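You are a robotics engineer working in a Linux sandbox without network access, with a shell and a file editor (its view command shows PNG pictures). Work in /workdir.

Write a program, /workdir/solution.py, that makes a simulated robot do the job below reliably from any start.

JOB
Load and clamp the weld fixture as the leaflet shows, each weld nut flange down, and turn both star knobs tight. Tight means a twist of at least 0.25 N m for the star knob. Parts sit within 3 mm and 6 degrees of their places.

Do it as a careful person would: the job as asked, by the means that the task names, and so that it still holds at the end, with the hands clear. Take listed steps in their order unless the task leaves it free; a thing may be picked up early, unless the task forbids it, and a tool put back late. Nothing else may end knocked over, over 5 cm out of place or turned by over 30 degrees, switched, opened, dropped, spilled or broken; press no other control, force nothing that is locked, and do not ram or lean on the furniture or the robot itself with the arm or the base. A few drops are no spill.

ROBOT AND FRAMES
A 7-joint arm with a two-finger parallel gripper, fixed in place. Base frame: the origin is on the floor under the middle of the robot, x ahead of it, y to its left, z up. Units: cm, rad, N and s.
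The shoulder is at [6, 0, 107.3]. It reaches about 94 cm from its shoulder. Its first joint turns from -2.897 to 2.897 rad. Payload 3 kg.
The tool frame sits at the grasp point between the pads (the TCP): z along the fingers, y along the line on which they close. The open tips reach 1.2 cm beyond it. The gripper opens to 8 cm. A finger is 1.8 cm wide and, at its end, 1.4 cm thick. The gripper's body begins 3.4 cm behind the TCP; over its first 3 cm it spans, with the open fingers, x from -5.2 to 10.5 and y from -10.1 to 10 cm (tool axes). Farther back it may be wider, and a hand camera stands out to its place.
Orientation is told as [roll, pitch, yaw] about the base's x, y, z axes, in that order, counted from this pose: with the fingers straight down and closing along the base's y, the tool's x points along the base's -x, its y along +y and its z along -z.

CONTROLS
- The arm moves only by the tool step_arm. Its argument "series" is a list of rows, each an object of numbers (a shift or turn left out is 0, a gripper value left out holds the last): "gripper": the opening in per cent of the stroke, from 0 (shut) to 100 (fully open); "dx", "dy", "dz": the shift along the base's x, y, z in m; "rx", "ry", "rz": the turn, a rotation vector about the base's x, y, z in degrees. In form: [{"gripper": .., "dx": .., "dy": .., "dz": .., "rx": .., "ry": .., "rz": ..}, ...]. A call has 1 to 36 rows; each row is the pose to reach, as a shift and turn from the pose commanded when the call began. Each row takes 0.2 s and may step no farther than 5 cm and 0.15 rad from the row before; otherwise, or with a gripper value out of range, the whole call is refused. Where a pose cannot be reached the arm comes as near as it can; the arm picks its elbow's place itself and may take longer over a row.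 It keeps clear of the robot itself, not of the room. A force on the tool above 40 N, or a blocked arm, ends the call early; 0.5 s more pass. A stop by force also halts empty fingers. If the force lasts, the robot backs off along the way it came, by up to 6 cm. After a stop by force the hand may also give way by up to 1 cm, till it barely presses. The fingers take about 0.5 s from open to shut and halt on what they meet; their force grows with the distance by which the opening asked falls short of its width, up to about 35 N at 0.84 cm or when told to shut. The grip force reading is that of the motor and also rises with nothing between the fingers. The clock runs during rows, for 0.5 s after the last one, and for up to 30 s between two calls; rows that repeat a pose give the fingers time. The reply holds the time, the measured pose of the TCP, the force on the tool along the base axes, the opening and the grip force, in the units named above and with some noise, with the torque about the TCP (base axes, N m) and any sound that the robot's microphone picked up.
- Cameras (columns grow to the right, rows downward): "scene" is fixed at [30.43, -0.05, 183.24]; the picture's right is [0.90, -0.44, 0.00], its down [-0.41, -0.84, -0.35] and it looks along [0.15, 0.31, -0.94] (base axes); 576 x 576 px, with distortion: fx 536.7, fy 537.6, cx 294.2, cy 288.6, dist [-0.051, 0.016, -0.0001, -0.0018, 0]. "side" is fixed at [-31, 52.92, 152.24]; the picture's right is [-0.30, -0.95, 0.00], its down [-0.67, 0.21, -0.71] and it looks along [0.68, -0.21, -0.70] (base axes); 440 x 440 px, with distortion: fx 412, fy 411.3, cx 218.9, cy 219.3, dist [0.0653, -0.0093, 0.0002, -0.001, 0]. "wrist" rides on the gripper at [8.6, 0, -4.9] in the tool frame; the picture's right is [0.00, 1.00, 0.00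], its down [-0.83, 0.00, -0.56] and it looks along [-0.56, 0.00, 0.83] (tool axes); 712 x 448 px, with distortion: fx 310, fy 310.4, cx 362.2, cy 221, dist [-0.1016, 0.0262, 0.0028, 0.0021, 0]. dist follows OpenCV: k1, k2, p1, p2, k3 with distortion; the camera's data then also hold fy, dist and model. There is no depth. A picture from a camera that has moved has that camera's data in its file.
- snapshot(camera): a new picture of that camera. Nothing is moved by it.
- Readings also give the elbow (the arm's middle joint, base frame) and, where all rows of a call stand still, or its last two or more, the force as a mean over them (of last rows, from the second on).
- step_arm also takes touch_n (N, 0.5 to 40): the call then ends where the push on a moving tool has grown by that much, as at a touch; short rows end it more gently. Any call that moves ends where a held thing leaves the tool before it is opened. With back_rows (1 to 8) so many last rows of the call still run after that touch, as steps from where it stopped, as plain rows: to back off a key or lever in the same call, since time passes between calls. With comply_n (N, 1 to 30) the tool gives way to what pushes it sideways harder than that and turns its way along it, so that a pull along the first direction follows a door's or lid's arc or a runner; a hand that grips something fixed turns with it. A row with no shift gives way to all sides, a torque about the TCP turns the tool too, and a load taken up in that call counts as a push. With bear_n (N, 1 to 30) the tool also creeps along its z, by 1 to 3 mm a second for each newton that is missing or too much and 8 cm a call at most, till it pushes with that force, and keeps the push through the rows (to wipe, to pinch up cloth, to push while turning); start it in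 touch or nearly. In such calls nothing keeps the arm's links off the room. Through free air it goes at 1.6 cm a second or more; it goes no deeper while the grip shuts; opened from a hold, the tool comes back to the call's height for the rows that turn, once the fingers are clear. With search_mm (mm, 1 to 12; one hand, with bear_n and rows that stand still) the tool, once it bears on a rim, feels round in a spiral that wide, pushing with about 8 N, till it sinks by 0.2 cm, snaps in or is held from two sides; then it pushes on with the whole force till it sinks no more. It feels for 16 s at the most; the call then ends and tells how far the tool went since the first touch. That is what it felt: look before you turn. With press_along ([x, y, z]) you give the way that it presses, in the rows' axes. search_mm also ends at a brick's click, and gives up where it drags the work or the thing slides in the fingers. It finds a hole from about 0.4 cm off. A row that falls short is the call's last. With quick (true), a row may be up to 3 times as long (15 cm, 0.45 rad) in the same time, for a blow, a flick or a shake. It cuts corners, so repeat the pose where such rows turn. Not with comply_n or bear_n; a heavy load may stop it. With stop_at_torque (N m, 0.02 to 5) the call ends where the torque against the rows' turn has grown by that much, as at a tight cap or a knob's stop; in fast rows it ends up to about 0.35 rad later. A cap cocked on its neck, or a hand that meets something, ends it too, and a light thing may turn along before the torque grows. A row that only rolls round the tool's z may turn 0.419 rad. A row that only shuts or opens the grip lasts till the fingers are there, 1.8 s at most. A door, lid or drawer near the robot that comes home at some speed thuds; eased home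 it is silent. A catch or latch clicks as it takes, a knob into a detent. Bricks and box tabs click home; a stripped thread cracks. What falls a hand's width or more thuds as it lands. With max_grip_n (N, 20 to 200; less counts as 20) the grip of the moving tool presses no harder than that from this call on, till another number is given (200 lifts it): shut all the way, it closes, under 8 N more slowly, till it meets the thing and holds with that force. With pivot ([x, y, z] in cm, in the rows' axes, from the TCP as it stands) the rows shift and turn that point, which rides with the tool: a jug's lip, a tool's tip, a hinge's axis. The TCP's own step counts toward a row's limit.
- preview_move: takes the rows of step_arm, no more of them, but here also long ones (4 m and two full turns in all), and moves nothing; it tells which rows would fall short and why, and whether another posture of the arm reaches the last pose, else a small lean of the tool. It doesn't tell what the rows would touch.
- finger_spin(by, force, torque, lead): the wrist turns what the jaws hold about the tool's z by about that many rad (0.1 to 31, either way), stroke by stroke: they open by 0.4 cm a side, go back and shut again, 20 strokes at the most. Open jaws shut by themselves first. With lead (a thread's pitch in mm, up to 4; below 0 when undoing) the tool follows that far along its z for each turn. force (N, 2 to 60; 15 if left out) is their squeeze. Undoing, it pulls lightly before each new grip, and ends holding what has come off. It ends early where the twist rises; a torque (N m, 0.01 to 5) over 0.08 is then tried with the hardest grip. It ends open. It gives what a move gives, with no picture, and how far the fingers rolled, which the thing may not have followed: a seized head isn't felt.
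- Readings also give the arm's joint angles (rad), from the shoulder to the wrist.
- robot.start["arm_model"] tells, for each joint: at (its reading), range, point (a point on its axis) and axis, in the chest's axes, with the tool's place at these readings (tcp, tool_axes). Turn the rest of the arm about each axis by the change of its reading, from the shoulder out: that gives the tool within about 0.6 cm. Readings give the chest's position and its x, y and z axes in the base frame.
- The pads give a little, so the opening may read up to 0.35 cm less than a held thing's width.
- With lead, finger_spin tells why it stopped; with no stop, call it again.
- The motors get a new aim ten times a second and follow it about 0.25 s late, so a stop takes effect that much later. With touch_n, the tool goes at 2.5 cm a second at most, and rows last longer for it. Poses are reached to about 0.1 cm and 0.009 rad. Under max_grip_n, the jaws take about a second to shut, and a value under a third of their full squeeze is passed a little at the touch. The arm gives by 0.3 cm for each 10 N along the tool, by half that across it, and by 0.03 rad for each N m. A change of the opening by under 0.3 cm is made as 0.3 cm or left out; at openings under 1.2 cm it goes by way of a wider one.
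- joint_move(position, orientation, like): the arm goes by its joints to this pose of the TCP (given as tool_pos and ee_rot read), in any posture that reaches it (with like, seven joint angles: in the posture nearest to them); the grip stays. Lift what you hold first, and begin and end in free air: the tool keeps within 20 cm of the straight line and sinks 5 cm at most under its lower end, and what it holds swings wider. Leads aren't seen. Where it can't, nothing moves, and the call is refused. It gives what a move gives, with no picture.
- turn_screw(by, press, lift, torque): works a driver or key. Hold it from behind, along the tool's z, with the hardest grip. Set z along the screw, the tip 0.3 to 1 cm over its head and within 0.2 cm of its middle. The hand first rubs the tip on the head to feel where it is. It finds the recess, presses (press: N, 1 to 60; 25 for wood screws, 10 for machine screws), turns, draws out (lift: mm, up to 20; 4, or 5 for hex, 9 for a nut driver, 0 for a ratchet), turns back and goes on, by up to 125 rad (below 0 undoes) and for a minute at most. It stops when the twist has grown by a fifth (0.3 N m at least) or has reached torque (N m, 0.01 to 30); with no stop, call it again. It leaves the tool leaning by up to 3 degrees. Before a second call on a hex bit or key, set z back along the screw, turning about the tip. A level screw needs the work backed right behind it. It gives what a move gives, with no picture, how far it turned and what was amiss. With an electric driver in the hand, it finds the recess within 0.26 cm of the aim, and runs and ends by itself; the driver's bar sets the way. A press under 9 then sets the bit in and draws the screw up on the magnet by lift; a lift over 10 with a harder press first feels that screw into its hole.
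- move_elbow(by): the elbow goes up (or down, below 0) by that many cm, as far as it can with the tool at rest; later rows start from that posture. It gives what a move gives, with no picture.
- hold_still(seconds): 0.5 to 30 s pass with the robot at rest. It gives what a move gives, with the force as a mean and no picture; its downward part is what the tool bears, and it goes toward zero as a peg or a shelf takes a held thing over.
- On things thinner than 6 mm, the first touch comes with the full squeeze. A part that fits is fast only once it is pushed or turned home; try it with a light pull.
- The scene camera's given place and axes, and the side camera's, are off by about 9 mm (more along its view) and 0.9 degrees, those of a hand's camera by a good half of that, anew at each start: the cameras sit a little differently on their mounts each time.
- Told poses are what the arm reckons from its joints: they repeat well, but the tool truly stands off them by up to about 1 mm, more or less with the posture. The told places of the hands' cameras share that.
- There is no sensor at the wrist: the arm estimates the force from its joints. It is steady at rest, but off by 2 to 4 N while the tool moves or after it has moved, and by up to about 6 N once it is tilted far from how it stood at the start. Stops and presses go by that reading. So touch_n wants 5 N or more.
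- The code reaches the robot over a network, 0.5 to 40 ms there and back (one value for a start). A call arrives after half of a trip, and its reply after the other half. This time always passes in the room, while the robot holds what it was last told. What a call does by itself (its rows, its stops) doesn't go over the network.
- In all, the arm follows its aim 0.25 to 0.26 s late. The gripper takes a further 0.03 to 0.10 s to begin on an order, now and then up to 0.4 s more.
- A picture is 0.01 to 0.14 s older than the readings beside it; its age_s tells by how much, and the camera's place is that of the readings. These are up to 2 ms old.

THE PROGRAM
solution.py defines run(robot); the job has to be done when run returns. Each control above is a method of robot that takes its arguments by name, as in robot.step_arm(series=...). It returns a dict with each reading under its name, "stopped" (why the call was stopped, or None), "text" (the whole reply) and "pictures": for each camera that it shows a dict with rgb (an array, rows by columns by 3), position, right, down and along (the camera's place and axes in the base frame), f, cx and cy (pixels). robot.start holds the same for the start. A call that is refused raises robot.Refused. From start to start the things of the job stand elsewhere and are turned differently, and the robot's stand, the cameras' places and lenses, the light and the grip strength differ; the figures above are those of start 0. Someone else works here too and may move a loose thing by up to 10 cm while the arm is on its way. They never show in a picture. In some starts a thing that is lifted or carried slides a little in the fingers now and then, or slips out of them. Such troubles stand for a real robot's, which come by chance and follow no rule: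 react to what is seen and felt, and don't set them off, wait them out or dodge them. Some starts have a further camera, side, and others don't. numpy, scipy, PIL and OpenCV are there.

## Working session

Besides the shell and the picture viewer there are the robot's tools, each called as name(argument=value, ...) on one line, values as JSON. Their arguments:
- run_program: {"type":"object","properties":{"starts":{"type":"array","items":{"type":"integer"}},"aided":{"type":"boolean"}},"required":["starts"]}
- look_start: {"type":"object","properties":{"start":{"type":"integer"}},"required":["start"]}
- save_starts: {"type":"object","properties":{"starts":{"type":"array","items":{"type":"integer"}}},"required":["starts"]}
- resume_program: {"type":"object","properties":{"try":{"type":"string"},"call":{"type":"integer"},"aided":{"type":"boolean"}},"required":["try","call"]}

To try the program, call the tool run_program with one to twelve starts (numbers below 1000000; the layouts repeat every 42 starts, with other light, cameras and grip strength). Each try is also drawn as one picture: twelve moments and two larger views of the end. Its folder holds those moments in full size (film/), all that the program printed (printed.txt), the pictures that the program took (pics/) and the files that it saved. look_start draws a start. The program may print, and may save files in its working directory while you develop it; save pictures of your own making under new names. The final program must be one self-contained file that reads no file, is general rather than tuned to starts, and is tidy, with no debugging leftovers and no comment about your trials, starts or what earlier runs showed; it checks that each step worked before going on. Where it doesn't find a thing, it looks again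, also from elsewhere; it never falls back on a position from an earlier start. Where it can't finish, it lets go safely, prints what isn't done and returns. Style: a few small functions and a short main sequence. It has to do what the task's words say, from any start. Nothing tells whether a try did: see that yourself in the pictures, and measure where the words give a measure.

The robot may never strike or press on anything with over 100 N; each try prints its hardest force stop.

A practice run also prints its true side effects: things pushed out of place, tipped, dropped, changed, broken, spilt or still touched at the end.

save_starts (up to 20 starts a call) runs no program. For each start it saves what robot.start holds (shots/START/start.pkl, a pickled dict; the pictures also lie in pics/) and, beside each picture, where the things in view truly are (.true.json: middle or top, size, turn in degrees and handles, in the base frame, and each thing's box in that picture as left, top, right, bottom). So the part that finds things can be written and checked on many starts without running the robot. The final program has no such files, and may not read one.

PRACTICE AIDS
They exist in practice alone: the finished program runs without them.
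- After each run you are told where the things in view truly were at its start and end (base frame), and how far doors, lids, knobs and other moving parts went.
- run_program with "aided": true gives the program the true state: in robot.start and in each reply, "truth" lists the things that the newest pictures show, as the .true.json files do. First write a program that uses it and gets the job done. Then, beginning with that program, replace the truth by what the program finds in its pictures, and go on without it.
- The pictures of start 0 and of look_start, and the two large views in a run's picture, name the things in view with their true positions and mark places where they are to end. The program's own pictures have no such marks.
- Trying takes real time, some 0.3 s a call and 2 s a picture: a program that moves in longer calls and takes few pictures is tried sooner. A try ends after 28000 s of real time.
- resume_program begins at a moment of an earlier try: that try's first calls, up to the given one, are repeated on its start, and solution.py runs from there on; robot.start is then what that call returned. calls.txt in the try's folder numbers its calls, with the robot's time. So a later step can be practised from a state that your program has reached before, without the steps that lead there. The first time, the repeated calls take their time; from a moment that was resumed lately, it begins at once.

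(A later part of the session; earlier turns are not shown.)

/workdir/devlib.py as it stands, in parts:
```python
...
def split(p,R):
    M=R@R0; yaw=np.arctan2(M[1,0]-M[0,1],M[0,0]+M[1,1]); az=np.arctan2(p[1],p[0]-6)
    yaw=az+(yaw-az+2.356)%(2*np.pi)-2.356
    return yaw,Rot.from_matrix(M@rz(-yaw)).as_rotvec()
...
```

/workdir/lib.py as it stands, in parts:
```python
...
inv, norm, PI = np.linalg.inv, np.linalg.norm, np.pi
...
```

run_program(starts=[210,215,219,224,228,233,237,242,246,251])

```text
start 210: the program ran to its end; ended at 1005 s after 479 calls; force stops 0; side effects: none; picture: runs/037_start210/film.png
truly, at the start (base frame, cm): backing block middle [28.2, 58.3, 76.0], turned -155.0 degrees; hinge pillar middle [32.8, 25.8, 74.9], turned 138.0 degrees; door stay bracket middle [79.1, 4.3, 75.9], turned -44.0 degrees; pilot pin middle [45.9, 54.5, 76.5], turned 100.0 degrees; hinge doubler middle [18.1, 56.3, 74.7], turned -23.0 degrees; angle cleat middle [52.6, 9.9, 75.2], turned -116.0 degrees; clamp strap middle [76.0, 26.6, 74.6], turned 25.0 degrees; pilot pin middle [27.4, 68.3, 76.5], turned -146.0 degrees; hinge doubler middle [13.0, 64.8, 74.7], turned -56.0 degrees; angle cleat middle [65.7, 0.8, 75.2], turned 57.0 degrees; clamp strap middle [69.6, 17.3, 74.6], turned -130.0 degrees; weld nut middle [25.0, 73.0, 74.5], turned 75.0 degrees; weld nut middle [42.5, 29.0, 74.5], turned 136.0 degrees; weld nut middle [30.6, 65.2, 74.5], turned -38.0 degrees; weld nut middle [28.9, 43.0, 74.5], turned -160.0 degrees; star knob middle [59.3, 17.6, 75.0], turned 64.0 degrees
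truly, at the end (base frame, cm): backing block middle [50.6, 36.4, 77.4], turned 135.0 degrees; hinge pillar middle [50.5, 36.4, 77.2], turned 135.0 degrees; door stay bracket middle [50.6, 36.4, 79.0], turned -45.0 degrees; pilot pin middle [43.2, 43.7, 78.3], turned -175.0 degrees; hinge doubler middle [46.4, 40.6, 77.8], turned -45.0 degrees; angle cleat middle [43.7, 37.8, 77.7], turned -45.0 degrees; clamp strap middle [43.6, 47.7, 78.8], turned -45.0 degrees; pilot pin middle [57.8, 29.1, 78.3], turned 170.0 degrees; hinge doubler middle [54.6, 32.3, 77.8], turned -45.0 degrees; angle cleat middle [51.9, 29.6, 77.7], turned -45.0 degrees; clamp strap middle [61.8, 29.5, 78.8], turned -45.0 degrees; weld nut middle [55.8, 31.3, 78.9], turned 135.0 degrees; weld nut middle [47.5, 39.5, 78.9], turned 135.0 degrees; weld nut middle [53.6, 33.4, 78.9], turned -45.0 degrees; weld nut middle [45.3, 41.6, 78.9], turned -165.0 degrees; star knob middle [44.5, 48.4, 80.4], turned 51.0 degrees
nut: the nut is not where it was
nut: a move stopped in row 7: the held thing left the tool
The fixture is loaded and both knobs are tight.

start 215: the program ran to its end; ended at 1026 s after 461 calls; force stops 0; side effects: none; picture: runs/037_start215/film.png
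truly, at the start (base frame, cm): backing block middle [43.6, 76.6, 76.0], turned -23.0 degrees; hinge pillar middle [45.6, 26.5, 74.9], turned -44.0 degrees; door stay bracket middle [69.4, -7.3, 75.9], turned 46.0 degrees; pilot pin middle [43.6, 51.5, 76.5], turned -117.0 degrees; hinge doubler middle [25.8, 55.1, 74.7], turned -154.0 degrees; angle cleat middle [60.0, 49.2, 75.2], turned -39.0 degrees; clamp strap middle [84.9, 18.2, 74.6], turned -175.0 degrees; pilot pin middle [52.7, 57.5, 76.5], turned -15.0 degrees; hinge doubler middle [37.0, 47.7, 74.7], turned -150.0 degrees; angle cleat middle [75.2, -4.6, 75.2], turned -89.0 degrees; clamp strap middle [64.9, 6.5, 74.6], turned 15.0 degrees; weld nut middle [33.1, 57.4, 74.5], turned -57.0 degrees; weld nut middle [15.8, 53.8, 74.5], turned -134.0 degrees; weld nut middle [23.2, 66.7, 74.5], turned 54.0 degrees; weld nut middle [47.7, 67.4, 74.5], turned -98.0 degrees; star knob middle [79.3, 26.4, 75.0], turned -80.0 degrees
truly, at the end (base frame, cm): backing block middle [57.6, 36.4, 77.4], turned -45.0 degrees; hinge pillar middle [57.6, 36.5, 77.2], turned -45.0 degrees; door stay bracket middle [57.6, 36.4, 79.0], turned -45.0 degrees; pilot pin middle [50.3, 43.7, 78.3], turned -83.0 degrees; hinge doubler middle [61.7, 32.3, 77.8], turned 135.0 degrees; angle cleat middle [58.9, 29.6, 77.7], turned -45.0 degrees; clamp strap middle [68.8, 29.6, 78.8], turned -45.0 degrees; pilot pin middle [64.9, 29.1, 78.3], turned -121.0 degrees; hinge doubler middle [53.6, 40.5, 77.8], turned 135.0 degrees; angle cleat middle [50.8, 37.7, 77.7], turned -45.0 degrees; clamp strap middle [50.7, 47.7, 78.8], turned -46.0 degrees; weld nut middle [52.5, 41.6, 78.9], turned -45.0 degrees; weld nut middle [60.6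, 33.4, 78.9], turned -165.0 degrees; weld nut middle [62.8, 31.3, 78.9], turned 16.0 degrees; weld nut middle [54.5, 39.5, 78.9], turned -105.0 degrees; star knob middle [51.5, 48.4, 80.4], turned -128.0 degrees
The fixture is loaded and both knobs are tight.

start 219: the program ran to its end; ended at 1329 s after 540 calls; force stops 1, the hardest at 40 N; side effects: none; picture: runs/037_start219/film.png
truly, at the start (base frame, cm): backing block middle [17.5, 82.9, 76.0], turned 151.0 degrees; hinge pillar middle [34.5, 35.8, 74.9], turned -45.0 degrees; door stay bracket middle [82.4, 31.8, 75.9], turned 133.0 degrees; pilot pin middle [40.3, 77.7, 76.5], turned -172.0 degrees; hinge doubler middle [21.0, 39.5, 74.7], turned -51.0 degrees; angle cleat middle [62.5, 51.2, 75.2], turned 179.0 degrees; clamp strap middle [64.3, 13.4, 74.6], turned -108.0 degrees; pilot pin middle [51.2, 56.2, 76.5], turned 149.0 degrees; hinge doubler middle [20.7, 50.4, 74.7], turned -127.0 degrees; angle cleat middle [68.8, 25.6, 75.2], turned -119.0 degrees; clamp strap middle [52.0, 26.8, 74.6], turned -133.0 degrees; weld nut middle [36.1, 44.0, 74.5], turned -161.0 degrees; weld nut middle [44.0, 66.8, 74.5], turned -141.0 degrees; weld nut middle [31.3, 71.5, 74.5], turned -151.0 degrees; weld nut middle [9.6, 67.0, 74.5], turned 16.0 degrees; star knob middle [73.9, 8.4, 75.0], turned -11.0 degrees
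truly, at the end (base frame, cm): backing block middle [50.6, 43.5, 77.4], turned 135.0 degrees; hinge pillar middle [50.5, 43.5, 77.2], turned -45.0 degrees; door stay bracket middle [50.6, 43.5, 79.0], turned -45.0 degrees; pilot pin middle [57.8, 36.2, 78.3], turned 147.0 degrees; hinge doubler middle [54.7, 39.4, 77.8], turned -44.0 degrees; angle cleat middle [51.9, 36.6, 77.7], turned -45.0 degrees; clamp strap middle [43.7, 54.7, 78.8], turned -45.0 degrees; pilot pin middle [43.3, 50.8, 78.3], turned 164.0 degrees; hinge doubler middle [46.5, 47.6, 77.8], turned 135.0 degrees; angle cleat middle [43.6, 44.8, 77.7], turned -45.0 degrees; clamp strap middle [61.7, 36.5, 78.8], turned -45.0 degrees; weld nut middle [45.4, 48.6, 78.9], turned 135.0 degrees; weld nut middle [47.6, 46.5, 78.9], turned 134.0 degrees; weld nut middle [53.7, 40.4, 78.9], turned -165.0 degrees; weld nut middle [55.7, 38.4, 78.9], turned -45.0 degrees; star knob middle [62.6, 37.4, 80.4], turned -23.0 degrees
pin: a move stopped in row 4: the held thing left the tool
doubler: the doubler jams between the jaws
The fixture is loaded and both knobs are tight.

start 224: the program ran to its end; ended at 1075 s after 503 calls; force stops 0; side effects: none; picture: runs/037_start224/film.png
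truly, at the start (base frame, cm): backing block middle [40.4, 28.7, 76.0], turned 112.0 degrees; hinge pillar middle [40.3, -8.1, 74.9], turned -92.0 degrees; door stay bracket middle [54.9, -30.9, 75.9], turned 86.0 degrees; pilot pin middle [48.1, 13.1, 76.5], turned -105.0 degrees; hinge doubler middle [60.8, 27.0, 74.7], turned 47.0 degrees; angle cleat middle [46.5, -57.1, 75.2], turned 113.0 degrees; clamp strap middle [41.4, -49.3, 74.6], turned -115.0 degrees; pilot pin middle [64.0, -10.4, 76.5], turned 18.0 degrees; hinge doubler middle [50.1, 27.6, 74.7], turned -22.0 degrees; angle cleat middle [34.4, -37.8, 75.2], turned -68.0 degrees; clamp strap middle [46.7, -35.5, 74.6], turned -174.0 degrees; weld nut middle [65.9, 11.1, 74.5], turned 90.0 degrees; weld nut middle [30.7, -9.0, 74.5], turned -43.0 degrees; weld nut middle [60.2, 11.9, 74.5], turned -23.0 degrees; weld nut middle [36.5, 18.4, 74.5], turned -24.0 degrees; star knob middle [29.8, -29.4, 75.0], turned -150.0 degrees
truly, at the end (base frame, cm): backing block middle [51.5, -10.0, 77.4], turned 90.0 degrees; hinge pillar middle [51.5, -9.9, 77.2], turned -90.0 degrees; door stay bracket middle [51.5, -10.1, 79.0], turned -90.0 degrees; pilot pin middle [51.5, 0.3, 78.3], turned -103.0 degrees; hinge doubler middle [51.5, -15.8, 77.8], turned 91.0 degrees; angle cleat middle [47.5, -15.8, 77.7], turned -90.0 degrees; clamp strap middle [54.6, -22.8, 78.8], turned -90.0 degrees; pilot pin middle [51.5, -20.3, 78.3], turned 17.0 degrees; hinge doubler middle [51.5, -4.2, 77.8], turned -90.0 degrees; angle cleat middle [47.6, -4.2, 77.7], turned -90.0 degrees; clamp strap middle [54.4, 2.8, 78.8], turned -90.0 degrees; weld nut middle [51.5, -17.2, 78.9], turned 30.0 degrees; weld nut middle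 [51.4, -14.3, 78.9], turned -30.0 degrees; weld nut middle [51.4, -5.7, 78.9], turned -30.0 degrees; weld nut middle [51.5, -2.7, 78.9], turned -90.0 degrees; star knob middle [55.7, 2.8, 80.4], turned -53.0 degrees
cleat: a move stopped in row 1: the held thing left the tool
The fixture is loaded and both knobs are tight.

start 228: the program ran to its end; ended at 1067 s after 484 calls; force stops 0; side effects: none; picture: runs/037_start228/film.png
truly, at the start (base frame, cm): backing block middle [0.9, 59.2, 76.0], turned 136.0 degrees; hinge pillar middle [24.3, 29.7, 74.9], turned 130.0 degrees; door stay bracket middle [48.6, 27.3, 75.9], turned -143.0 degrees; pilot pin middle [6.2, 51.1, 76.5], turned -25.0 degrees; hinge doubler middle [28.2, 82.6, 74.7], turned 148.0 degrees; angle cleat middle [52.8, 32.7, 75.2], turned 155.0 degrees; clamp strap middle [58.4, 6.5, 74.6], turned -135.0 degrees; pilot pin middle [14.6, 65.1, 76.5], turned -79.0 degrees; hinge doubler middle [15.0, 52.2, 74.7], turned 154.0 degrees; angle cleat middle [56.3, -1.8, 75.2], turned -124.0 degrees; clamp strap middle [71.0, 20.1, 74.6], turned -168.0 degrees; weld nut middle [42.8, 53.4, 74.5], turned 170.0 degrees; weld nut middle [0.9, 48.0, 74.5], turned 74.0 degrees; weld nut middle [2.3, 75.4, 74.5], turned 175.0 degrees; weld nut middle [20.1, 58.8, 74.5], turned -129.0 degrees; star knob middle [63.6, 31.5, 75.0], turned -54.0 degrees
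truly, at the end (base frame, cm): backing block middle [36.4, 43.4, 77.4], turned 135.0 degrees; hinge pillar middle [36.3, 43.5, 77.2], turned 135.0 degrees; door stay bracket middle [36.4, 43.4, 79.0], turned -44.0 degrees; pilot pin middle [43.7, 36.2, 78.3], turned -71.0 degrees; hinge doubler middle [40.5, 39.4, 77.8], turned 135.0 degrees; angle cleat middle [37.8, 36.7, 77.7], turned -45.0 degrees; clamp strap middle [47.6, 36.5, 78.8], turned -45.0 degrees; pilot pin middle [29.1, 50.8, 78.3], turned -82.0 degrees; hinge doubler middle [32.3, 47.5, 77.8], turned 135.0 degrees; angle cleat middle [29.5, 44.8, 77.7], turned -44.0 degrees; clamp strap middle [29.5, 54.7, 78.8], turned -45.0 degrees; weld nut middle [31.3, 48.6, 78.9], turned 134.0 degrees; weld nut middle [39.4, 40.5, 78.9], turned 16.0 degrees; weld nut middle [41.6, 38.3, 78.9], turned 136.0 degrees; weld nut middle [33.3, 46.5, 78.9], turned -106.0 degrees; star knob middle [30.3, 55.5, 80.4], turned 127.0 degrees
nut: the nut doesn't sit in its place
The fixture is loaded and both knobs are tight.

start 233: the program ran to its end; ended at 1090 s after 474 calls; force stops 0; side effects: none; picture: runs/037_start233/film.png
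truly, at the start (base frame, cm): backing block middle [48.8, 53.4, 76.0], turned 37.0 degrees; hinge pillar middle [50.2, 13.0, 74.9], turned -31.0 degrees; door stay bracket middle [88.6, 9.7, 75.9], turned 91.0 degrees; pilot pin middle [27.5, 49.5, 76.5], turned -167.0 degrees; hinge doubler middle [30.9, 28.0, 74.7], turned -32.0 degrees; angle cleat middle [71.0, 17.9, 75.2], turned 19.0 degrees; clamp strap middle [85.1, -5.3, 74.6], turned -37.0 degrees; pilot pin middle [52.2, 49.0, 76.5], turned 1.0 degrees; hinge doubler middle [32.7, 44.4, 74.7], turned 46.0 degrees; angle cleat middle [70.3, -7.0, 75.2], turned 129.0 degrees; clamp strap middle [80.9, 17.3, 74.6], turned -60.0 degrees; weld nut middle [35.2, 59.7, 74.5], turned -6.0 degrees; weld nut middle [22.6, 41.7, 74.5], turned -54.0 degrees; weld nut middle [24.8, 64.5, 74.5], turned -141.0 degrees; weld nut middle [38.1, 36.5, 74.5], turned 7.0 degrees; star knob middle [67.2, -1.0, 75.0], turned 133.0 degrees
truly, at the end (base frame, cm): backing block middle [54.1, 32.8, 77.4], turned -45.0 degrees; hinge pillar middle [54.2, 32.9, 77.2], turned -45.0 degrees; door stay bracket middle [54.1, 32.9, 79.0], turned -45.0 degrees; pilot pin middle [61.4, 25.6, 78.3], turned 151.0 degrees; hinge doubler middle [58.2, 28.8, 77.8], turned -45.0 degrees; angle cleat middle [47.3, 34.2, 77.7], turned -45.0 degrees; clamp strap middle [65.3, 26.1, 78.8], turned -45.0 degrees; pilot pin middle [46.9, 40.2, 78.3], turned -76.0 degrees; hinge doubler middle [50.1, 37.0, 77.8], turned -45.0 degrees; angle cleat middle [55.4, 26.1, 77.7], turned -45.0 degrees; clamp strap middle [47.2, 44.1, 78.8], turned -45.0 degrees; weld nut middle [59.3, 27.7, 78.9], turned 14.0 degrees; weld nut middle [49.0, 38.0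, 78.9], turned -106.0 degrees; weld nut middle [51.1, 35.9, 78.9], turned -165.0 degrees; weld nut middle [57.2, 29.8, 78.9], turned 15.0 degrees; star knob middle [48.0, 44.9, 80.4], turned -126.0 degrees
The fixture is loaded and both knobs are tight.

start 237: the program ran to its end; ended at 943 s after 449 calls; force stops 0; side effects: none; picture: runs/037_start237/film.png
truly, at the start (base frame, cm): backing block middle [15.0, 56.2, 76.0], turned 89.0 degrees; hinge pillar middle [35.7, 21.6, 74.9], turned -43.0 degrees; door stay bracket middle [69.1, 35.0, 75.9], turned 91.0 degrees; pilot pin middle [28.0, 39.3, 76.5], turned 152.0 degrees; hinge doubler middle [19.0, 32.8, 74.7], turned 84.0 degrees; angle cleat middle [52.2, 9.9, 75.2], turned 113.0 degrees; clamp strap middle [78.1, 24.4, 74.6], turned -30.0 degrees; pilot pin middle [25.0, 43.8, 76.5], turned 66.0 degrees; hinge doubler middle [22.8, 74.5, 74.7], turned 109.0 degrees; angle cleat middle [62.4, -3.1, 75.2], turned 65.0 degrees; clamp strap middle [70.6, 8.5, 74.6], turned -103.0 degrees; weld nut middle [20.2, 63.9, 74.5], turned -175.0 degrees; weld nut middle [35.6, 30.9, 74.5], turned -15.0 degrees; weld nut middle [6.6, 55.4, 74.5], turned -62.0 degrees; weld nut middle [17.3, 45.8, 74.5], turned -15.0 degrees; star knob middle [64.0, -10.9, 75.0], turned -74.0 degrees
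truly, at the end (base frame, cm): backing block middle [47.1, 32.9, 77.4], turned -45.0 degrees; hinge pillar middle [47.1, 32.9, 77.2], turned -45.0 degrees; door stay bracket middle [47.2, 32.9, 79.0], turned -45.0 degrees; pilot pin middle [39.8, 40.2, 78.3], turned 165.0 degrees; hinge doubler middle [42.9, 37.1, 77.8], turned 135.0 degrees; angle cleat middle [40.2, 34.3, 77.7], turned -45.0 degrees; clamp strap middle [40.1, 44.1, 78.8], turned -45.0 degrees; pilot pin middle [54.3, 25.6, 78.3], turned 52.0 degrees; hinge doubler middle [51.1, 28.9, 77.8], turned 135.0 degrees; angle cleat middle [48.4, 26.1, 77.7], turned -45.0 degrees; clamp strap middle [58.3, 26.0, 78.8], turned -45.0 degrees; weld nut middle [50.1, 29.9, 78.9], turned 75.0 degrees; weld nut middle [41.9, 38.1, 78.9], turned 75.0 degrees; weld nut middle [52.2, 27.7, 78.9], turned -104.0 degrees; weld nut middle [44.0, 36.0, 78.9], turned -45.0 degrees; star knob middle [59.0, 26.8, 80.4], turned -15.0 degrees
nut: the nut is not where it was
nut: a move stopped in row 10: the held thing left the tool
The fixture is loaded and both knobs are tight.

start 242: the program ran to its end; ended at 976 s after 442 calls; force stops 0; side effects: none; picture: runs/037_start242/film.png
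truly, at the start (base frame, cm): backing block middle [17.3, 59.4, 76.0], turned 57.0 degrees; hinge pillar middle [38.5, 26.3, 74.9], turned -46.0 degrees; door stay bracket middle [62.8, 1.4, 75.9], turned -164.0 degrees; pilot pin middle [63.1, 39.9, 76.5], turned -43.0 degrees; hinge doubler middle [23.1, 53.3, 74.7], turned 39.0 degrees; angle cleat middle [64.6, 25.0, 75.2], turned -125.0 degrees; clamp strap middle [50.7, 5.0, 74.6], turned 27.0 degrees; pilot pin middle [50.3, 55.8, 76.5], turned -154.0 degrees; hinge doubler middle [7.7, 55.3, 74.7], turned -126.0 degrees; angle cleat middle [87.1, 29.7, 75.2], turned 161.0 degrees; clamp strap middle [81.8, 5.8, 74.6], turned 115.0 degrees; weld nut middle [33.3, 52.1, 74.5], turned -86.0 degrees; weld nut middle [20.9, 43.2, 74.5], turned -81.0 degrees; weld nut middle [26.9, 70.8, 74.5], turned -157.0 degrees; weld nut middle [10.8, 64.9, 74.5], turned -27.0 degrees; star knob middle [60.5, 14.5, 75.0], turned -145.0 degrees
truly, at the end (base frame, cm): backing block middle [50.6, 36.4, 77.4], turned -45.0 degrees; hinge pillar middle [50.7, 36.4, 77.2], turned -45.0 degrees; door stay bracket middle [50.6, 36.4, 79.0], turned -45.0 degrees; pilot pin middle [57.9, 29.1, 78.3], turned 49.0 degrees; hinge doubler middle [46.5, 40.5, 77.8], turned -45.0 degrees; angle cleat middle [43.7, 37.7, 77.7], turned -45.0 degrees; clamp strap middle [43.6, 47.6, 78.8], turned -44.0 degrees; pilot pin middle [43.3, 43.7, 78.3], turned -93.0 degrees; hinge doubler middle [54.7, 32.4, 77.8], turned 135.0 degrees; angle cleat middle [51.9, 29.6, 77.7], turned -45.0 degrees; clamp strap middle [61.7, 29.5, 78.8], turned -45.0 degrees; weld nut middle [45.5, 41.6, 78.9], turned -165.0 degrees; weld nut middle [47.6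, 39.5, 78.9], turned -105.0 degrees; weld nut middle [53.7, 33.4, 78.9], turned -165.0 degrees; weld nut middle [55.8, 31.3, 78.9], turned -105.0 degrees; star knob middle [62.6, 30.3, 80.4], turned 158.0 degrees
The fixture is loaded and both knobs are tight.

start 246: the program ran to its end; ended at 906 s after 432 calls; force stops 0; side effects: none; picture: runs/037_start246/film.png
truly, at the start (base frame, cm): backing block middle [39.9, 64.3, 76.0], turned 152.0 degrees; hinge pillar middle [37.4, 29.5, 74.9], turned -44.0 degrees; door stay bracket middle [67.7, 26.1, 75.9], turned -12.0 degrees; pilot pin middle [34.5, 41.5, 76.4], turned -154.0 degrees; hinge doubler middle [21.8, 79.2, 74.7], turned -26.0 degrees; angle cleat middle [83.0, 18.1, 75.2], turned 165.0 degrees; clamp strap middle [52.7, 19.8, 74.6], turned 137.0 degrees; pilot pin middle [17.5, 46.1, 76.5], turned -22.0 degrees; hinge doubler middle [30.5, 52.4, 74.7], turned -115.0 degrees; angle cleat middle [52.2, 8.0, 75.2], turned 37.0 degrees; clamp strap middle [65.9, 8.1, 74.6], turned 34.0 degrees; weld nut middle [14.1, 63.9, 74.5], turned 10.0 degrees; weld nut middle [12.1, 59.2, 74.5], turned 22.0 degrees; weld nut middle [19.3, 59.2, 74.5], turned 152.0 degrees; weld nut middle [38.4, 57.2, 74.5], turned -137.0 degrees; star knob middle [28.6, 28.9, 75.0], turned -50.0 degrees
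truly, at the end (base frame, cm): backing block middle [47.0, 39.9, 77.4], turned 135.0 degrees; hinge pillar middle [47.0, 40.0, 77.2], turned -45.0 degrees; door stay bracket middle [47.0, 39.9, 79.0], turned -45.0 degrees; pilot pin middle [39.7, 47.3, 78.3], turned 129.0 degrees; hinge doubler middle [51.1, 35.9, 77.8], turned -45.0 degrees; angle cleat middle [48.4, 33.1, 77.7], turned -45.0 degrees; clamp strap middle [40.1, 51.1, 78.8], turned -45.0 degrees; pilot pin middle [54.3, 32.7, 78.3], turned -59.0 degrees; hinge doubler middle [42.9, 44.1, 77.8], turned 134.0 degrees; angle cleat middle [40.2, 41.3, 77.7], turned -44.0 degrees; clamp strap middle [58.2, 33.0, 78.8], turned -45.0 degrees; weld nut middle [52.1, 34.8, 78.9], turned -45.0 degrees; weld nut middle [50.0, 36.9, 78.9], turned -45.0 degrees; weld nut middle [44.0, 42.9, 78.9], turned 135.0 degrees; weld nut middle [41.8, 45.1, 78.9], turned -165.0 degrees; star knob middle [40.9, 52.0, 80.4], turned 11.0 degrees
The fixture is loaded and both knobs are tight.

start 251: the program ran to its end; ended at 911 s after 436 calls; force stops 0; side effects: none; picture: runs/037_start251/film.png
truly, at the start (base frame, cm): backing block middle [48.3, 54.8, 76.0], turned -52.0 degrees; hinge pillar middle [36.2, 31.2, 74.9], turned -48.0 degrees; door stay bracket middle [65.2, 7.8, 75.9], turned -68.0 degrees; pilot pin middle [17.3, 69.5, 76.5], turned 160.0 degrees; hinge doubler middle [14.5, 49.8, 74.7], turned 9.0 degrees; angle cleat middle [63.0, 19.3, 75.2], turned 127.0 degrees; clamp strap middle [55.6, 19.5, 74.6], turned 47.0 degrees; pilot pin middle [31.0, 25.4, 76.5], turned 67.0 degrees; hinge doubler middle [-0.2, 72.3, 74.7], turned -89.0 degrees; angle cleat middle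 [71.3, 33.7, 75.2], turned 117.0 degrees; clamp strap middle [61.7, 30.0, 74.6], turned 44.0 degrees; weld nut middle [0.2, 61.4, 74.5], turned -55.0 degrees; weld nut middle [18.0, 57.1, 74.5], turned 169.0 degrees; weld nut middle [37.1, 81.5, 74.5], turned 76.0 degrees; weld nut middle [18.1, 78.4, 74.5], turned -42.0 degrees; star knob middle [54.5, 3.7, 75.0], turned -21.0 degrees
truly, at the end (base frame, cm): backing block middle [43.5, 43.5, 77.4], turned -46.0 degrees; hinge pillar middle [43.5, 43.5, 77.2], turned -45.0 degrees; door stay bracket middle [43.5, 43.5, 79.0], turned -45.0 degrees; pilot pin middle [50.8, 36.2, 78.3], turned 117.0 degrees; hinge doubler middle [39.4, 47.6, 77.8], turned -46.0 degrees; angle cleat middle [36.6, 44.9, 77.7], turned -45.0 degrees; clamp strap middle [54.6, 36.6, 78.8], turned -45.0 degrees; pilot pin middle [36.2, 50.8, 78.3], turned 85.0 degrees; hinge doubler middle [47.5, 39.4, 77.8], turned 135.0 degrees; angle cleat middle [44.8, 36.6, 77.7], turned -45.0 degrees; clamp strap middle [36.5, 54.8, 78.8], turned -45.0 degrees; weld nut middle [46.5, 40.5, 78.9], turned -105.0 degrees; weld nut middle [38.3, 48.7, 78.9], turned 135.0 degrees; weld nut middle [48.7, 38.3, 78.9], turned -45.0 degrees; weld nut middle [40.5, 46.6, 78.9], turned -105.0 degrees; star knob middle [55.5, 37.4, 80.4], turned 54.0 degrees
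The fixture is loaded and both knobs are tight.
```

View /workdir/runs/037_start219/film.png

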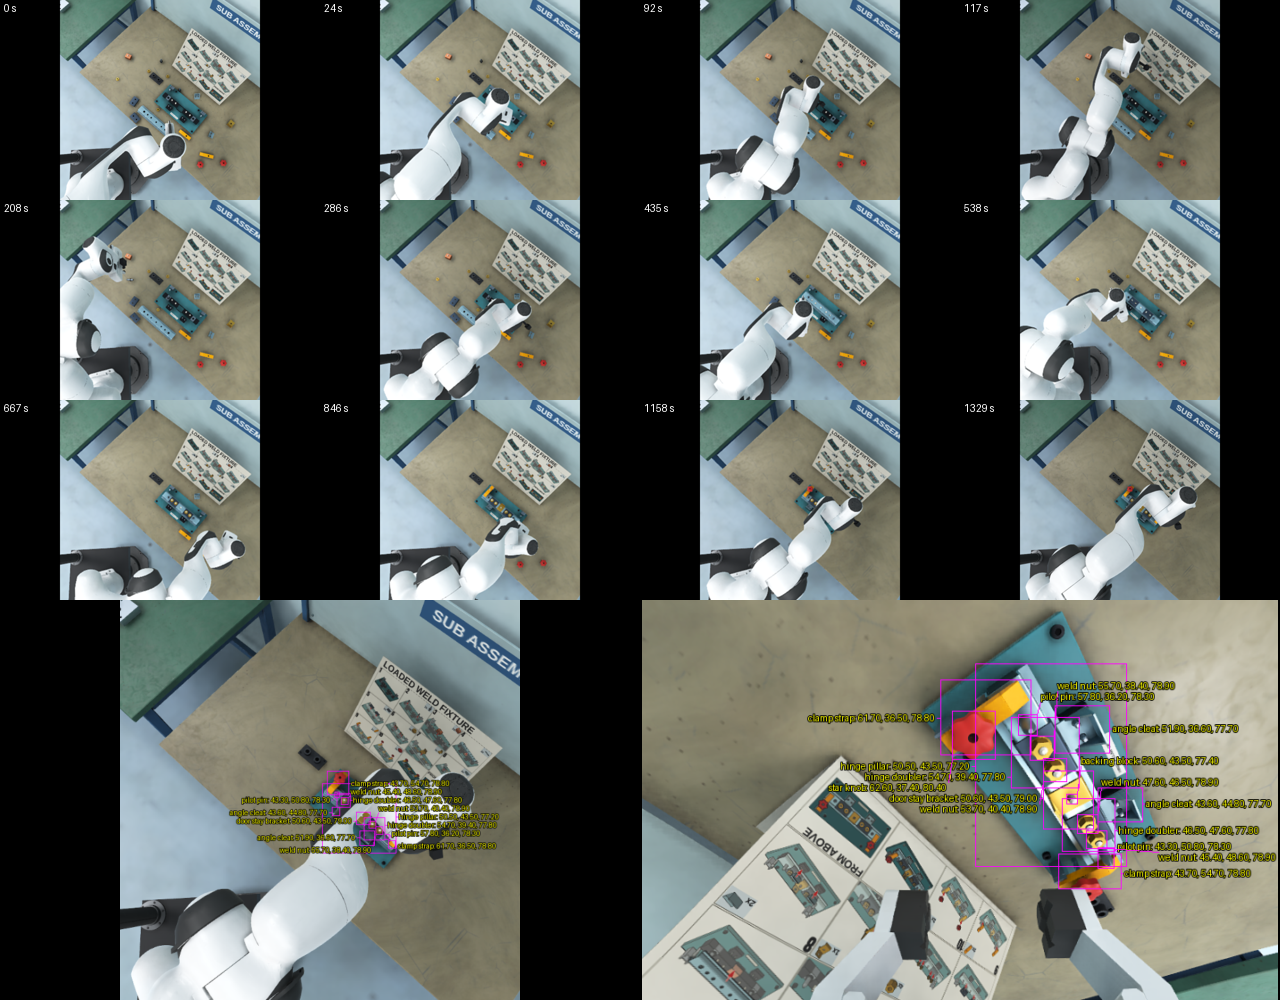

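```bash
cd /workdir && ls runs/037_start219 runs/037_start219/film && ls runs/037_start219/pics | wc -l && tail -12 runs/037_start219/calls.txt | cut -c1-400
```

```text
runs/037_start219:
calls.txt
film
film.png
pics
printed.txt
solution.py

runs/037_start219/film:
00_0s.png
01_24s.png
02_92s.png
03_117s.png
04_208s.png
05_286s.png
06_435s.png
07_538s.png
08_667s.png
09_846s.png
10_1158s.png
11_1329s.png
208
529 1315.1 s step_arm
530 1319.0 s step_arm
531 1320.1 s step_arm
532 1321.8 s step_arm
533 1322.7 s step_arm
534 1323.4 s step_arm
535 1324.7 s step_arm
536 1325.6 s step_arm
537 1326.5 s step_arm
538 1327.4 s step_arm
539 1327.4 s snapshot
540 1328.6 s step_arm
```

```bash
cd /workdir && cat > chk.py <<'E'
import sys,glob,cv2,numpy as np
run=sys.argv[1]
ims=[]
for d in sorted(glob.glob(f'runs/{run}_start*')):
    p=sorted(glob.glob(d+'/pics/*wrist.png'))[-1]
    im=cv2.imread(d+'/film.png')[600:1000,640:1280]
    im=cv2.imread(p)
    im=cv2.resize(im,(534,336),interpolation=cv2.INTER_AREA)
    cv2.putText(im,d.split('start')[1],(5,25),0,0.9,(0,255,255),2)
    ims.append(im)
while len(ims)%3: ims.append(np.zeros_like(ims[0]))
cv2.imwrite(f'v/end{run}.png',np.vstack([np.hstack(ims[i:i+3]) for i in range(0,len(ims),3)]))
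E
python chk.py 037; cat runs/037_start219/printed.txt | cut -c1-300 | head; ls runs/037_start219/pics | tail -4
```

```text
pin: a move stopped in row 4: the held thing left the tool
doubler: the doubler jams between the jaws
The fixture is loaded and both knobs are tight.
502_wrist.json
502_wrist.png
587_wrist.json
587_wrist.png
```

View /workdir/v/end037.png

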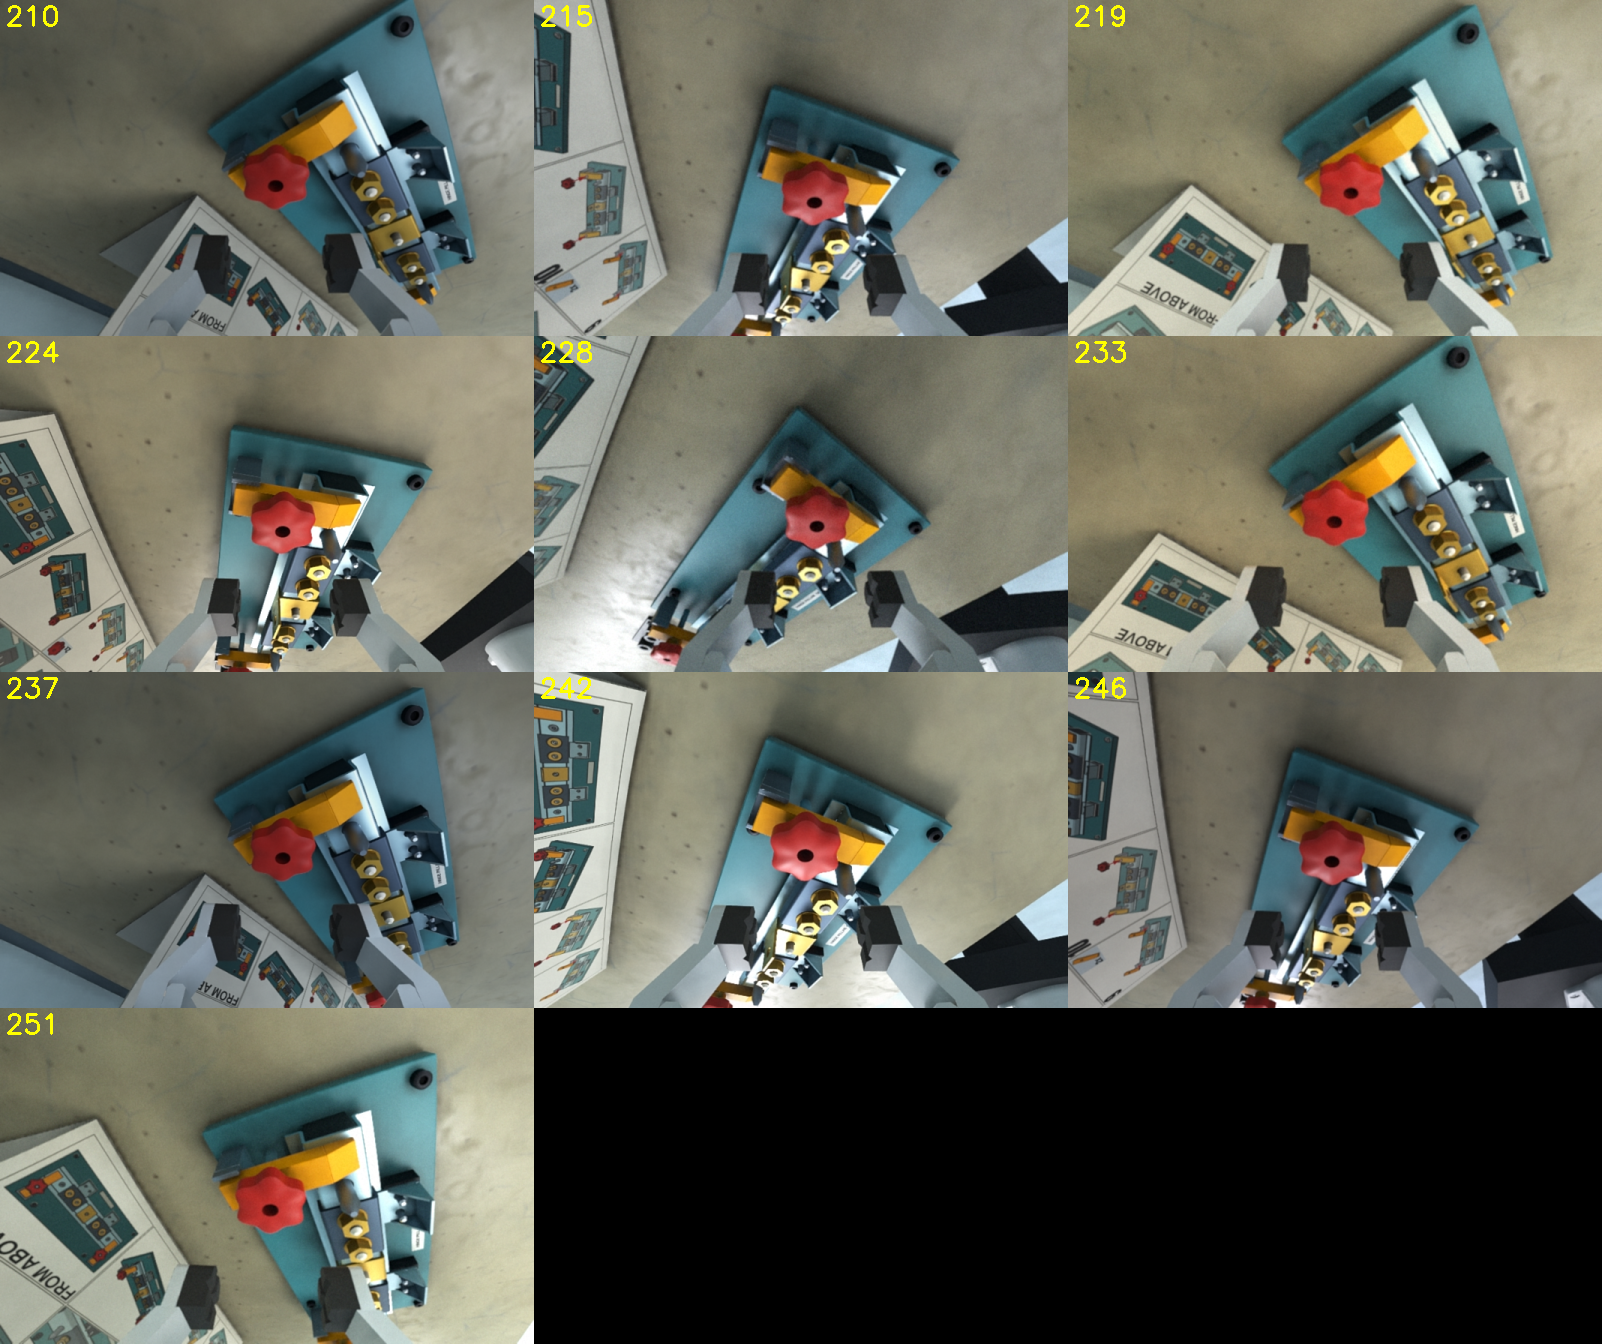

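```bash
cd /workdir && cat > meas.py <<'E'
import numpy as np
# block pillar bracket pin doubler cleat strap pin doubler cleat strap nut nut nut nut knob (x y z turn), from the run's true end states
D={210:"50.6 36.4 77.4 135 50.5 36.4 77.2 135 50.6 36.4 79.0 -45 43.2 43.7 78.3 0 46.4 40.6 77.8 -45 43.7 37.8 77.7 -45 43.6 47.7 78.8 -45 57.8 29.1 78.3 0 54.6 32.3 77.8 -45 51.9 29.6 77.7 -45 61.8 29.5 78.8 -45 55.8 31.3 78.9 0 47.5 39.5 78.9 0 53.6 33.4 78.9 0 45.3 41.6 78.9 0 44.5 48.4 80.4 0",
215:"57.6 36.4 77.4 -45 57.6 36.5 77.2 -45 57.6 36.4 79.0 -45 50.3 43.7 78.3 0 61.7 32.3 77.8 135 58.9 29.6 77.7 -45 68.8 29.6 78.8 -45 64.9 29.1 78.3 0 53.6 40.5 77.8 135 50.8 37.7 77.7 -45 50.7 47.7 78.8 -46 52.5 41.6 78.9 0 60.6 33.4 78.9 0 62.8 31.3 78.9 0 54.5 39.5 78.9 0 51.5 48.4 80.4 0",
219:"50.6 43.5 77.4 135 50.5 43.5 77.2 -45 50.6 43.5 79.0 -45 57.8 36.2 78.3 0 54.7 39.4 77.8 -44 51.9 36.6 77.7 -45 43.7 54.7 78.8 -45 43.3 50.8 78.3 0 46.5 47.6 77.8 135 43.6 44.8 77.7 -45 61.7 36.5 78.8 -45 45.4 48.6 78.9 0 47.6 46.5 78.9 0 53.7 40.4 78.9 0 55.7 38.4 78.9 0 62.6 37.4 80.4 0",
224:"51.5 -10.0 77.4 90 51.5 -9.9 77.2 -90 51.5 -10.1 79.0 -90 51.5 0.3 78.3 0 51.5 -15.8 77.8 91 47.5 -15.8 77.7 -90 54.6 -22.8 78.8 -90 51.5 -20.3 78.3 0 51.5 -4.2 77.8 -90 47.6 -4.2 77.7 -90 54.4 2.8 78.8 -90 51.5 -17.2 78.9 0 51.4 -14.3 78.9 0 51.4 -5.7 78.9 0 51.5 -2.7 78.9 0 55.7 2.8 80.4 0",
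228:"36.4 43.4 77.4 135 36.3 43.5 77.2 135 36.4 43.4 79.0 -44 43.7 36.2 78.3 0 40.5 39.4 77.8 135 37.8 36.7 77.7 -45 47.6 36.5 78.8 -45 29.1 50.8 78.3 0 32.3 47.5 77.8 135 29.5 44.8 77.7 -44 29.5 54.7 78.8 -45 31.3 48.6 78.9 0 39.4 40.5 78.9 0 41.6 38.3 78.9 0 33.3 46.5 78.9 0 30.3 55.5 80.4 0",
233:"54.1 32.8 77.4 -45 54.2 32.9 77.2 -45 54.1 32.9 79.0 -45 61.4 25.6 78.3 0 58.2 28.8 77.8 -45 47.3 34.2 77.7 -45 65.3 26.1 78.8 -45 46.9 40.2 78.3 0 50.1 37.0 77.8 -45 55.4 26.1 77.7 -45 47.2 44.1 78.8 -45 59.3 27.7 78.9 0 49.0 38.0 78.9 0 51.1 35.9 78.9 0 57.2 29.8 78.9 0 48.0 44.9 80.4 0",
237:"47.1 32.9 77.4 -45 47.1 32.9 77.2 -45 47.2 32.9 79.0 -45 39.8 40.2 78.3 0 42.9 37.1 77.8 135 40.2 34.3 77.7 -45 40.1 44.1 78.8 -45 54.3 25.6 78.3 0 51.1 28.9 77.8 135 48.4 26.1 77.7 -45 58.3 26.0 78.8 -45 50.1 29.9 78.9 0 41.9 38.1 78.9 0 52.2 27.7 78.9 0 44.0 36.0 78.9 0 59.0 26.8 80.4 0",
242:"50.6 36.4 77.4 -45 50.7 36.4 77.2 -45 50.6 36.4 79.0 -45 57.9 29.1 78.3 0 46.5 40.5 77.8 -45 43.7 37.7 77.7 -45 43.6 47.6 78.8 -44 43.3 43.7 78.3 0 54.7 32.4 77.8 135 51.9 29.6 77.7 -45 61.7 29.5 78.8 -45 45.5 41.6 78.9 0 47.6 39.5 78.9 0 53.7 33.4 78.9 0 55.8 31.3 78.9 0 62.6 30.3 80.4 0",
246:"47.0 39.9 77.4 135 47.0 40.0 77.2 -45 47.0 39.9 79.0 -45 39.7 47.3 78.3 0 51.1 35.9 77.8 -45 48.4 33.1 77.7 -45 40.1 51.1 78.8 -45 54.3 32.7 78.3 0 42.9 44.1 77.8 134 40.2 41.3 77.7 -44 58.2 33.0 78.8 -45 52.1 34.8 78.9 0 50.0 36.9 78.9 0 44.0 42.9 78.9 0 41.8 45.1 78.9 0 40.9 52.0 80.4 0",
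251:"43.5 43.5 77.4 -46 43.5 43.5 77.2 -45 43.5 43.5 79.0 -45 50.8 36.2 78.3 0 39.4 47.6 77.8 -46 36.6 44.9 77.7 -45 54.6 36.6 78.8 -45 36.2 50.8 78.3 0 47.5 39.4 77.8 135 44.8 36.6 77.7 -45 36.5 54.8 78.8 -45 46.5 40.5 78.9 0 38.3 48.7 78.9 0 48.7 38.3 78.9 0 40.5 46.6 78.9 0 55.5 37.4 80.4 0"}
K="block pillar bracket pin doubler cleat strap pin doubler cleat strap nut nut nut nut knob".split()
P=dict(block=[(0,0,77.35)],pillar=[(0,0,77.2)],bracket=[(0,0,78.95)],pin=[(10.3,0,78.28)],doubler=[(5.8,0,77.75)],cleat=[(5.8,-3.93,77.65)],strap=[(12.8,3.01,78.75)],nut=[(4.3,0,78.9),(7.3,0,78.9)],knob=[(12.8,4.2,80.4)])
for s,t in D.items():
    A=np.array(t.split(),float).reshape(-1,4); a=np.radians(np.round(A[2,3]/45)*45); o=(A[3,:2]+A[7,:2])/2
    R=np.array([[np.cos(a),np.sin(a)],[-np.sin(a),np.cos(a)]]); w=y=0
    for k,r in zip(K,A):
        q=R@(r[:2]-o); w=max(w,min(np.linalg.norm([abs(q[0])-p[0],q[1]-p[1],r[2]-p[2]]) for p in P[k]))
        if k not in('pin','nut','knob'):
            per=180 if k in('block','pillar','doubler') else 360
            y=max(y,abs((r[3]-np.degrees(a)+per/2)%per-per/2))
    print(s,'worst offset %.1f mm, worst turn %.0f deg'%(10*w,y))
E
python meas.py; awk '{d=$2-p; p=$2; if(d>12) print $0, d}' runs/037_start219/calls.txt | head -30; ls runs/037_start219/pics | grep png | tr '\n' ' ' | sed 's/_wrist.png//g'
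```

```text
210 worst offset 1.5 mm, worst turn 0 deg
215 worst offset 1.3 mm, worst turn 1 deg
219 worst offset 1.2 mm, worst turn 1 deg
224 worst offset 1.2 mm, worst turn 1 deg
228 worst offset 1.2 mm, worst turn 1 deg
233 worst offset 1.4 mm, worst turn 0 deg
237 worst offset 1.6 mm, worst turn 0 deg
242 worst offset 1.1 mm, worst turn 1 deg
246 worst offset 1.5 mm, worst turn 1 deg
251 worst offset 1.5 mm, worst turn 1 deg
32 78.9 s step_arm 34
60 149.4 s step_arm 32.2
76 207.8 s step_arm 35.1
94 268.9 s step_arm 31.7
122 351.1 s step_arm 31.9
153 434.9 s step_arm 34.5
183 501.1 s step_arm 13
263 666.8 s step_arm 20.9
290 725.1 s step_arm 13.1
306 770.6 s step_arm 21.6
332 846.0 s step_arm 33.7
349 890.8 s step_arm 21.4
000_scene.png 000_side.png 000 003 006 010 014 020 024 026 029 031 034 036 038 041 048 055 057 068 070 073 076 088 090 092 096 107 109 113 116 122 127 129 140 142 145 148 154 158 161 167 171 175 177 179 182 184 186 188 195 199 201 208 210 212 214 221 226 228 236 241 243 250 254 256 262 266 268 275 280 282 293 295 297 300 307 312 314 320 326 328 338 341 343 345 352 357 359 365 370 373 384 386 388 391 397 401 403 409 494 496 502 587 
```

```bash
cd /workdir && python - <<'E'
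import cv2,numpy as np
ids="161 167 171 175 177 179 182 184 186 188 195 199".split()
ims=[]
for i in ids:
    im=cv2.resize(cv2.imread(f'runs/037_start219/pics/{i}_wrist.png'),(534,336),interpolation=cv2.INTER_AREA)
    cv2.putText(im,i,(5,25),0,0.9,(0,255,255),2); ims.append(im)
cv2.imwrite('v/j219.png',np.vstack([np.hstack(ims[i:i+3]) for i in range(0,12,3)]))
E
sed -n 135,185p runs/037_start219/calls.txt | tr '\n' ';'
```

```text
135 371.6 s snapshot;136 374.9 s step_arm;137 376.2 s step_arm;138 377.4 s step_arm;139 378.4 s step_arm;140 380.2 s step_arm;141 380.2 s snapshot;142 386.6 s step_arm;143 387.5 s step_arm;144 388.4 s step_arm;145 388.4 s snapshot;146 393.4 s step_arm;147 394.7 s move_elbow;148 394.7 s snapshot;149 397.4 s step_arm;150 397.4 s snapshot;151 400.3 s step_arm;152 400.4 s snapshot;153 434.9 s step_arm;154 434.9 s snapshot;155 437.6 s step_arm;156 437.6 s snapshot;157 440.5 s step_arm;158 440.5 s snapshot;159 452.5 s step_arm;160 452.5 s snapshot;161 455.3 s step_arm;162 456.6 s step_arm;163 457.8 s step_arm;164 458.7 s step_arm;165 462.5 s step_arm;166 462.5 s snapshot;167 468.4 s step_arm;168 469.3 s step_arm;169 470.2 s step_arm;170 470.2 s snapshot;171 472.7 s step_arm;172 472.7 s snapshot;173 475.3 s step_arm;174 476.3 s step_arm;175 477.2 s step_arm;176 478.3 s step_arm;177 482.4 s step_arm;178 482.5 s snapshot;179 485.4 s step_arm;180 485.4 s snapshot;181 488.1 s step_arm;182 488.1 s snapshot;183 501.1 s step_arm;184 501.1 s snapshot;185 503.7 s step_arm;
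```

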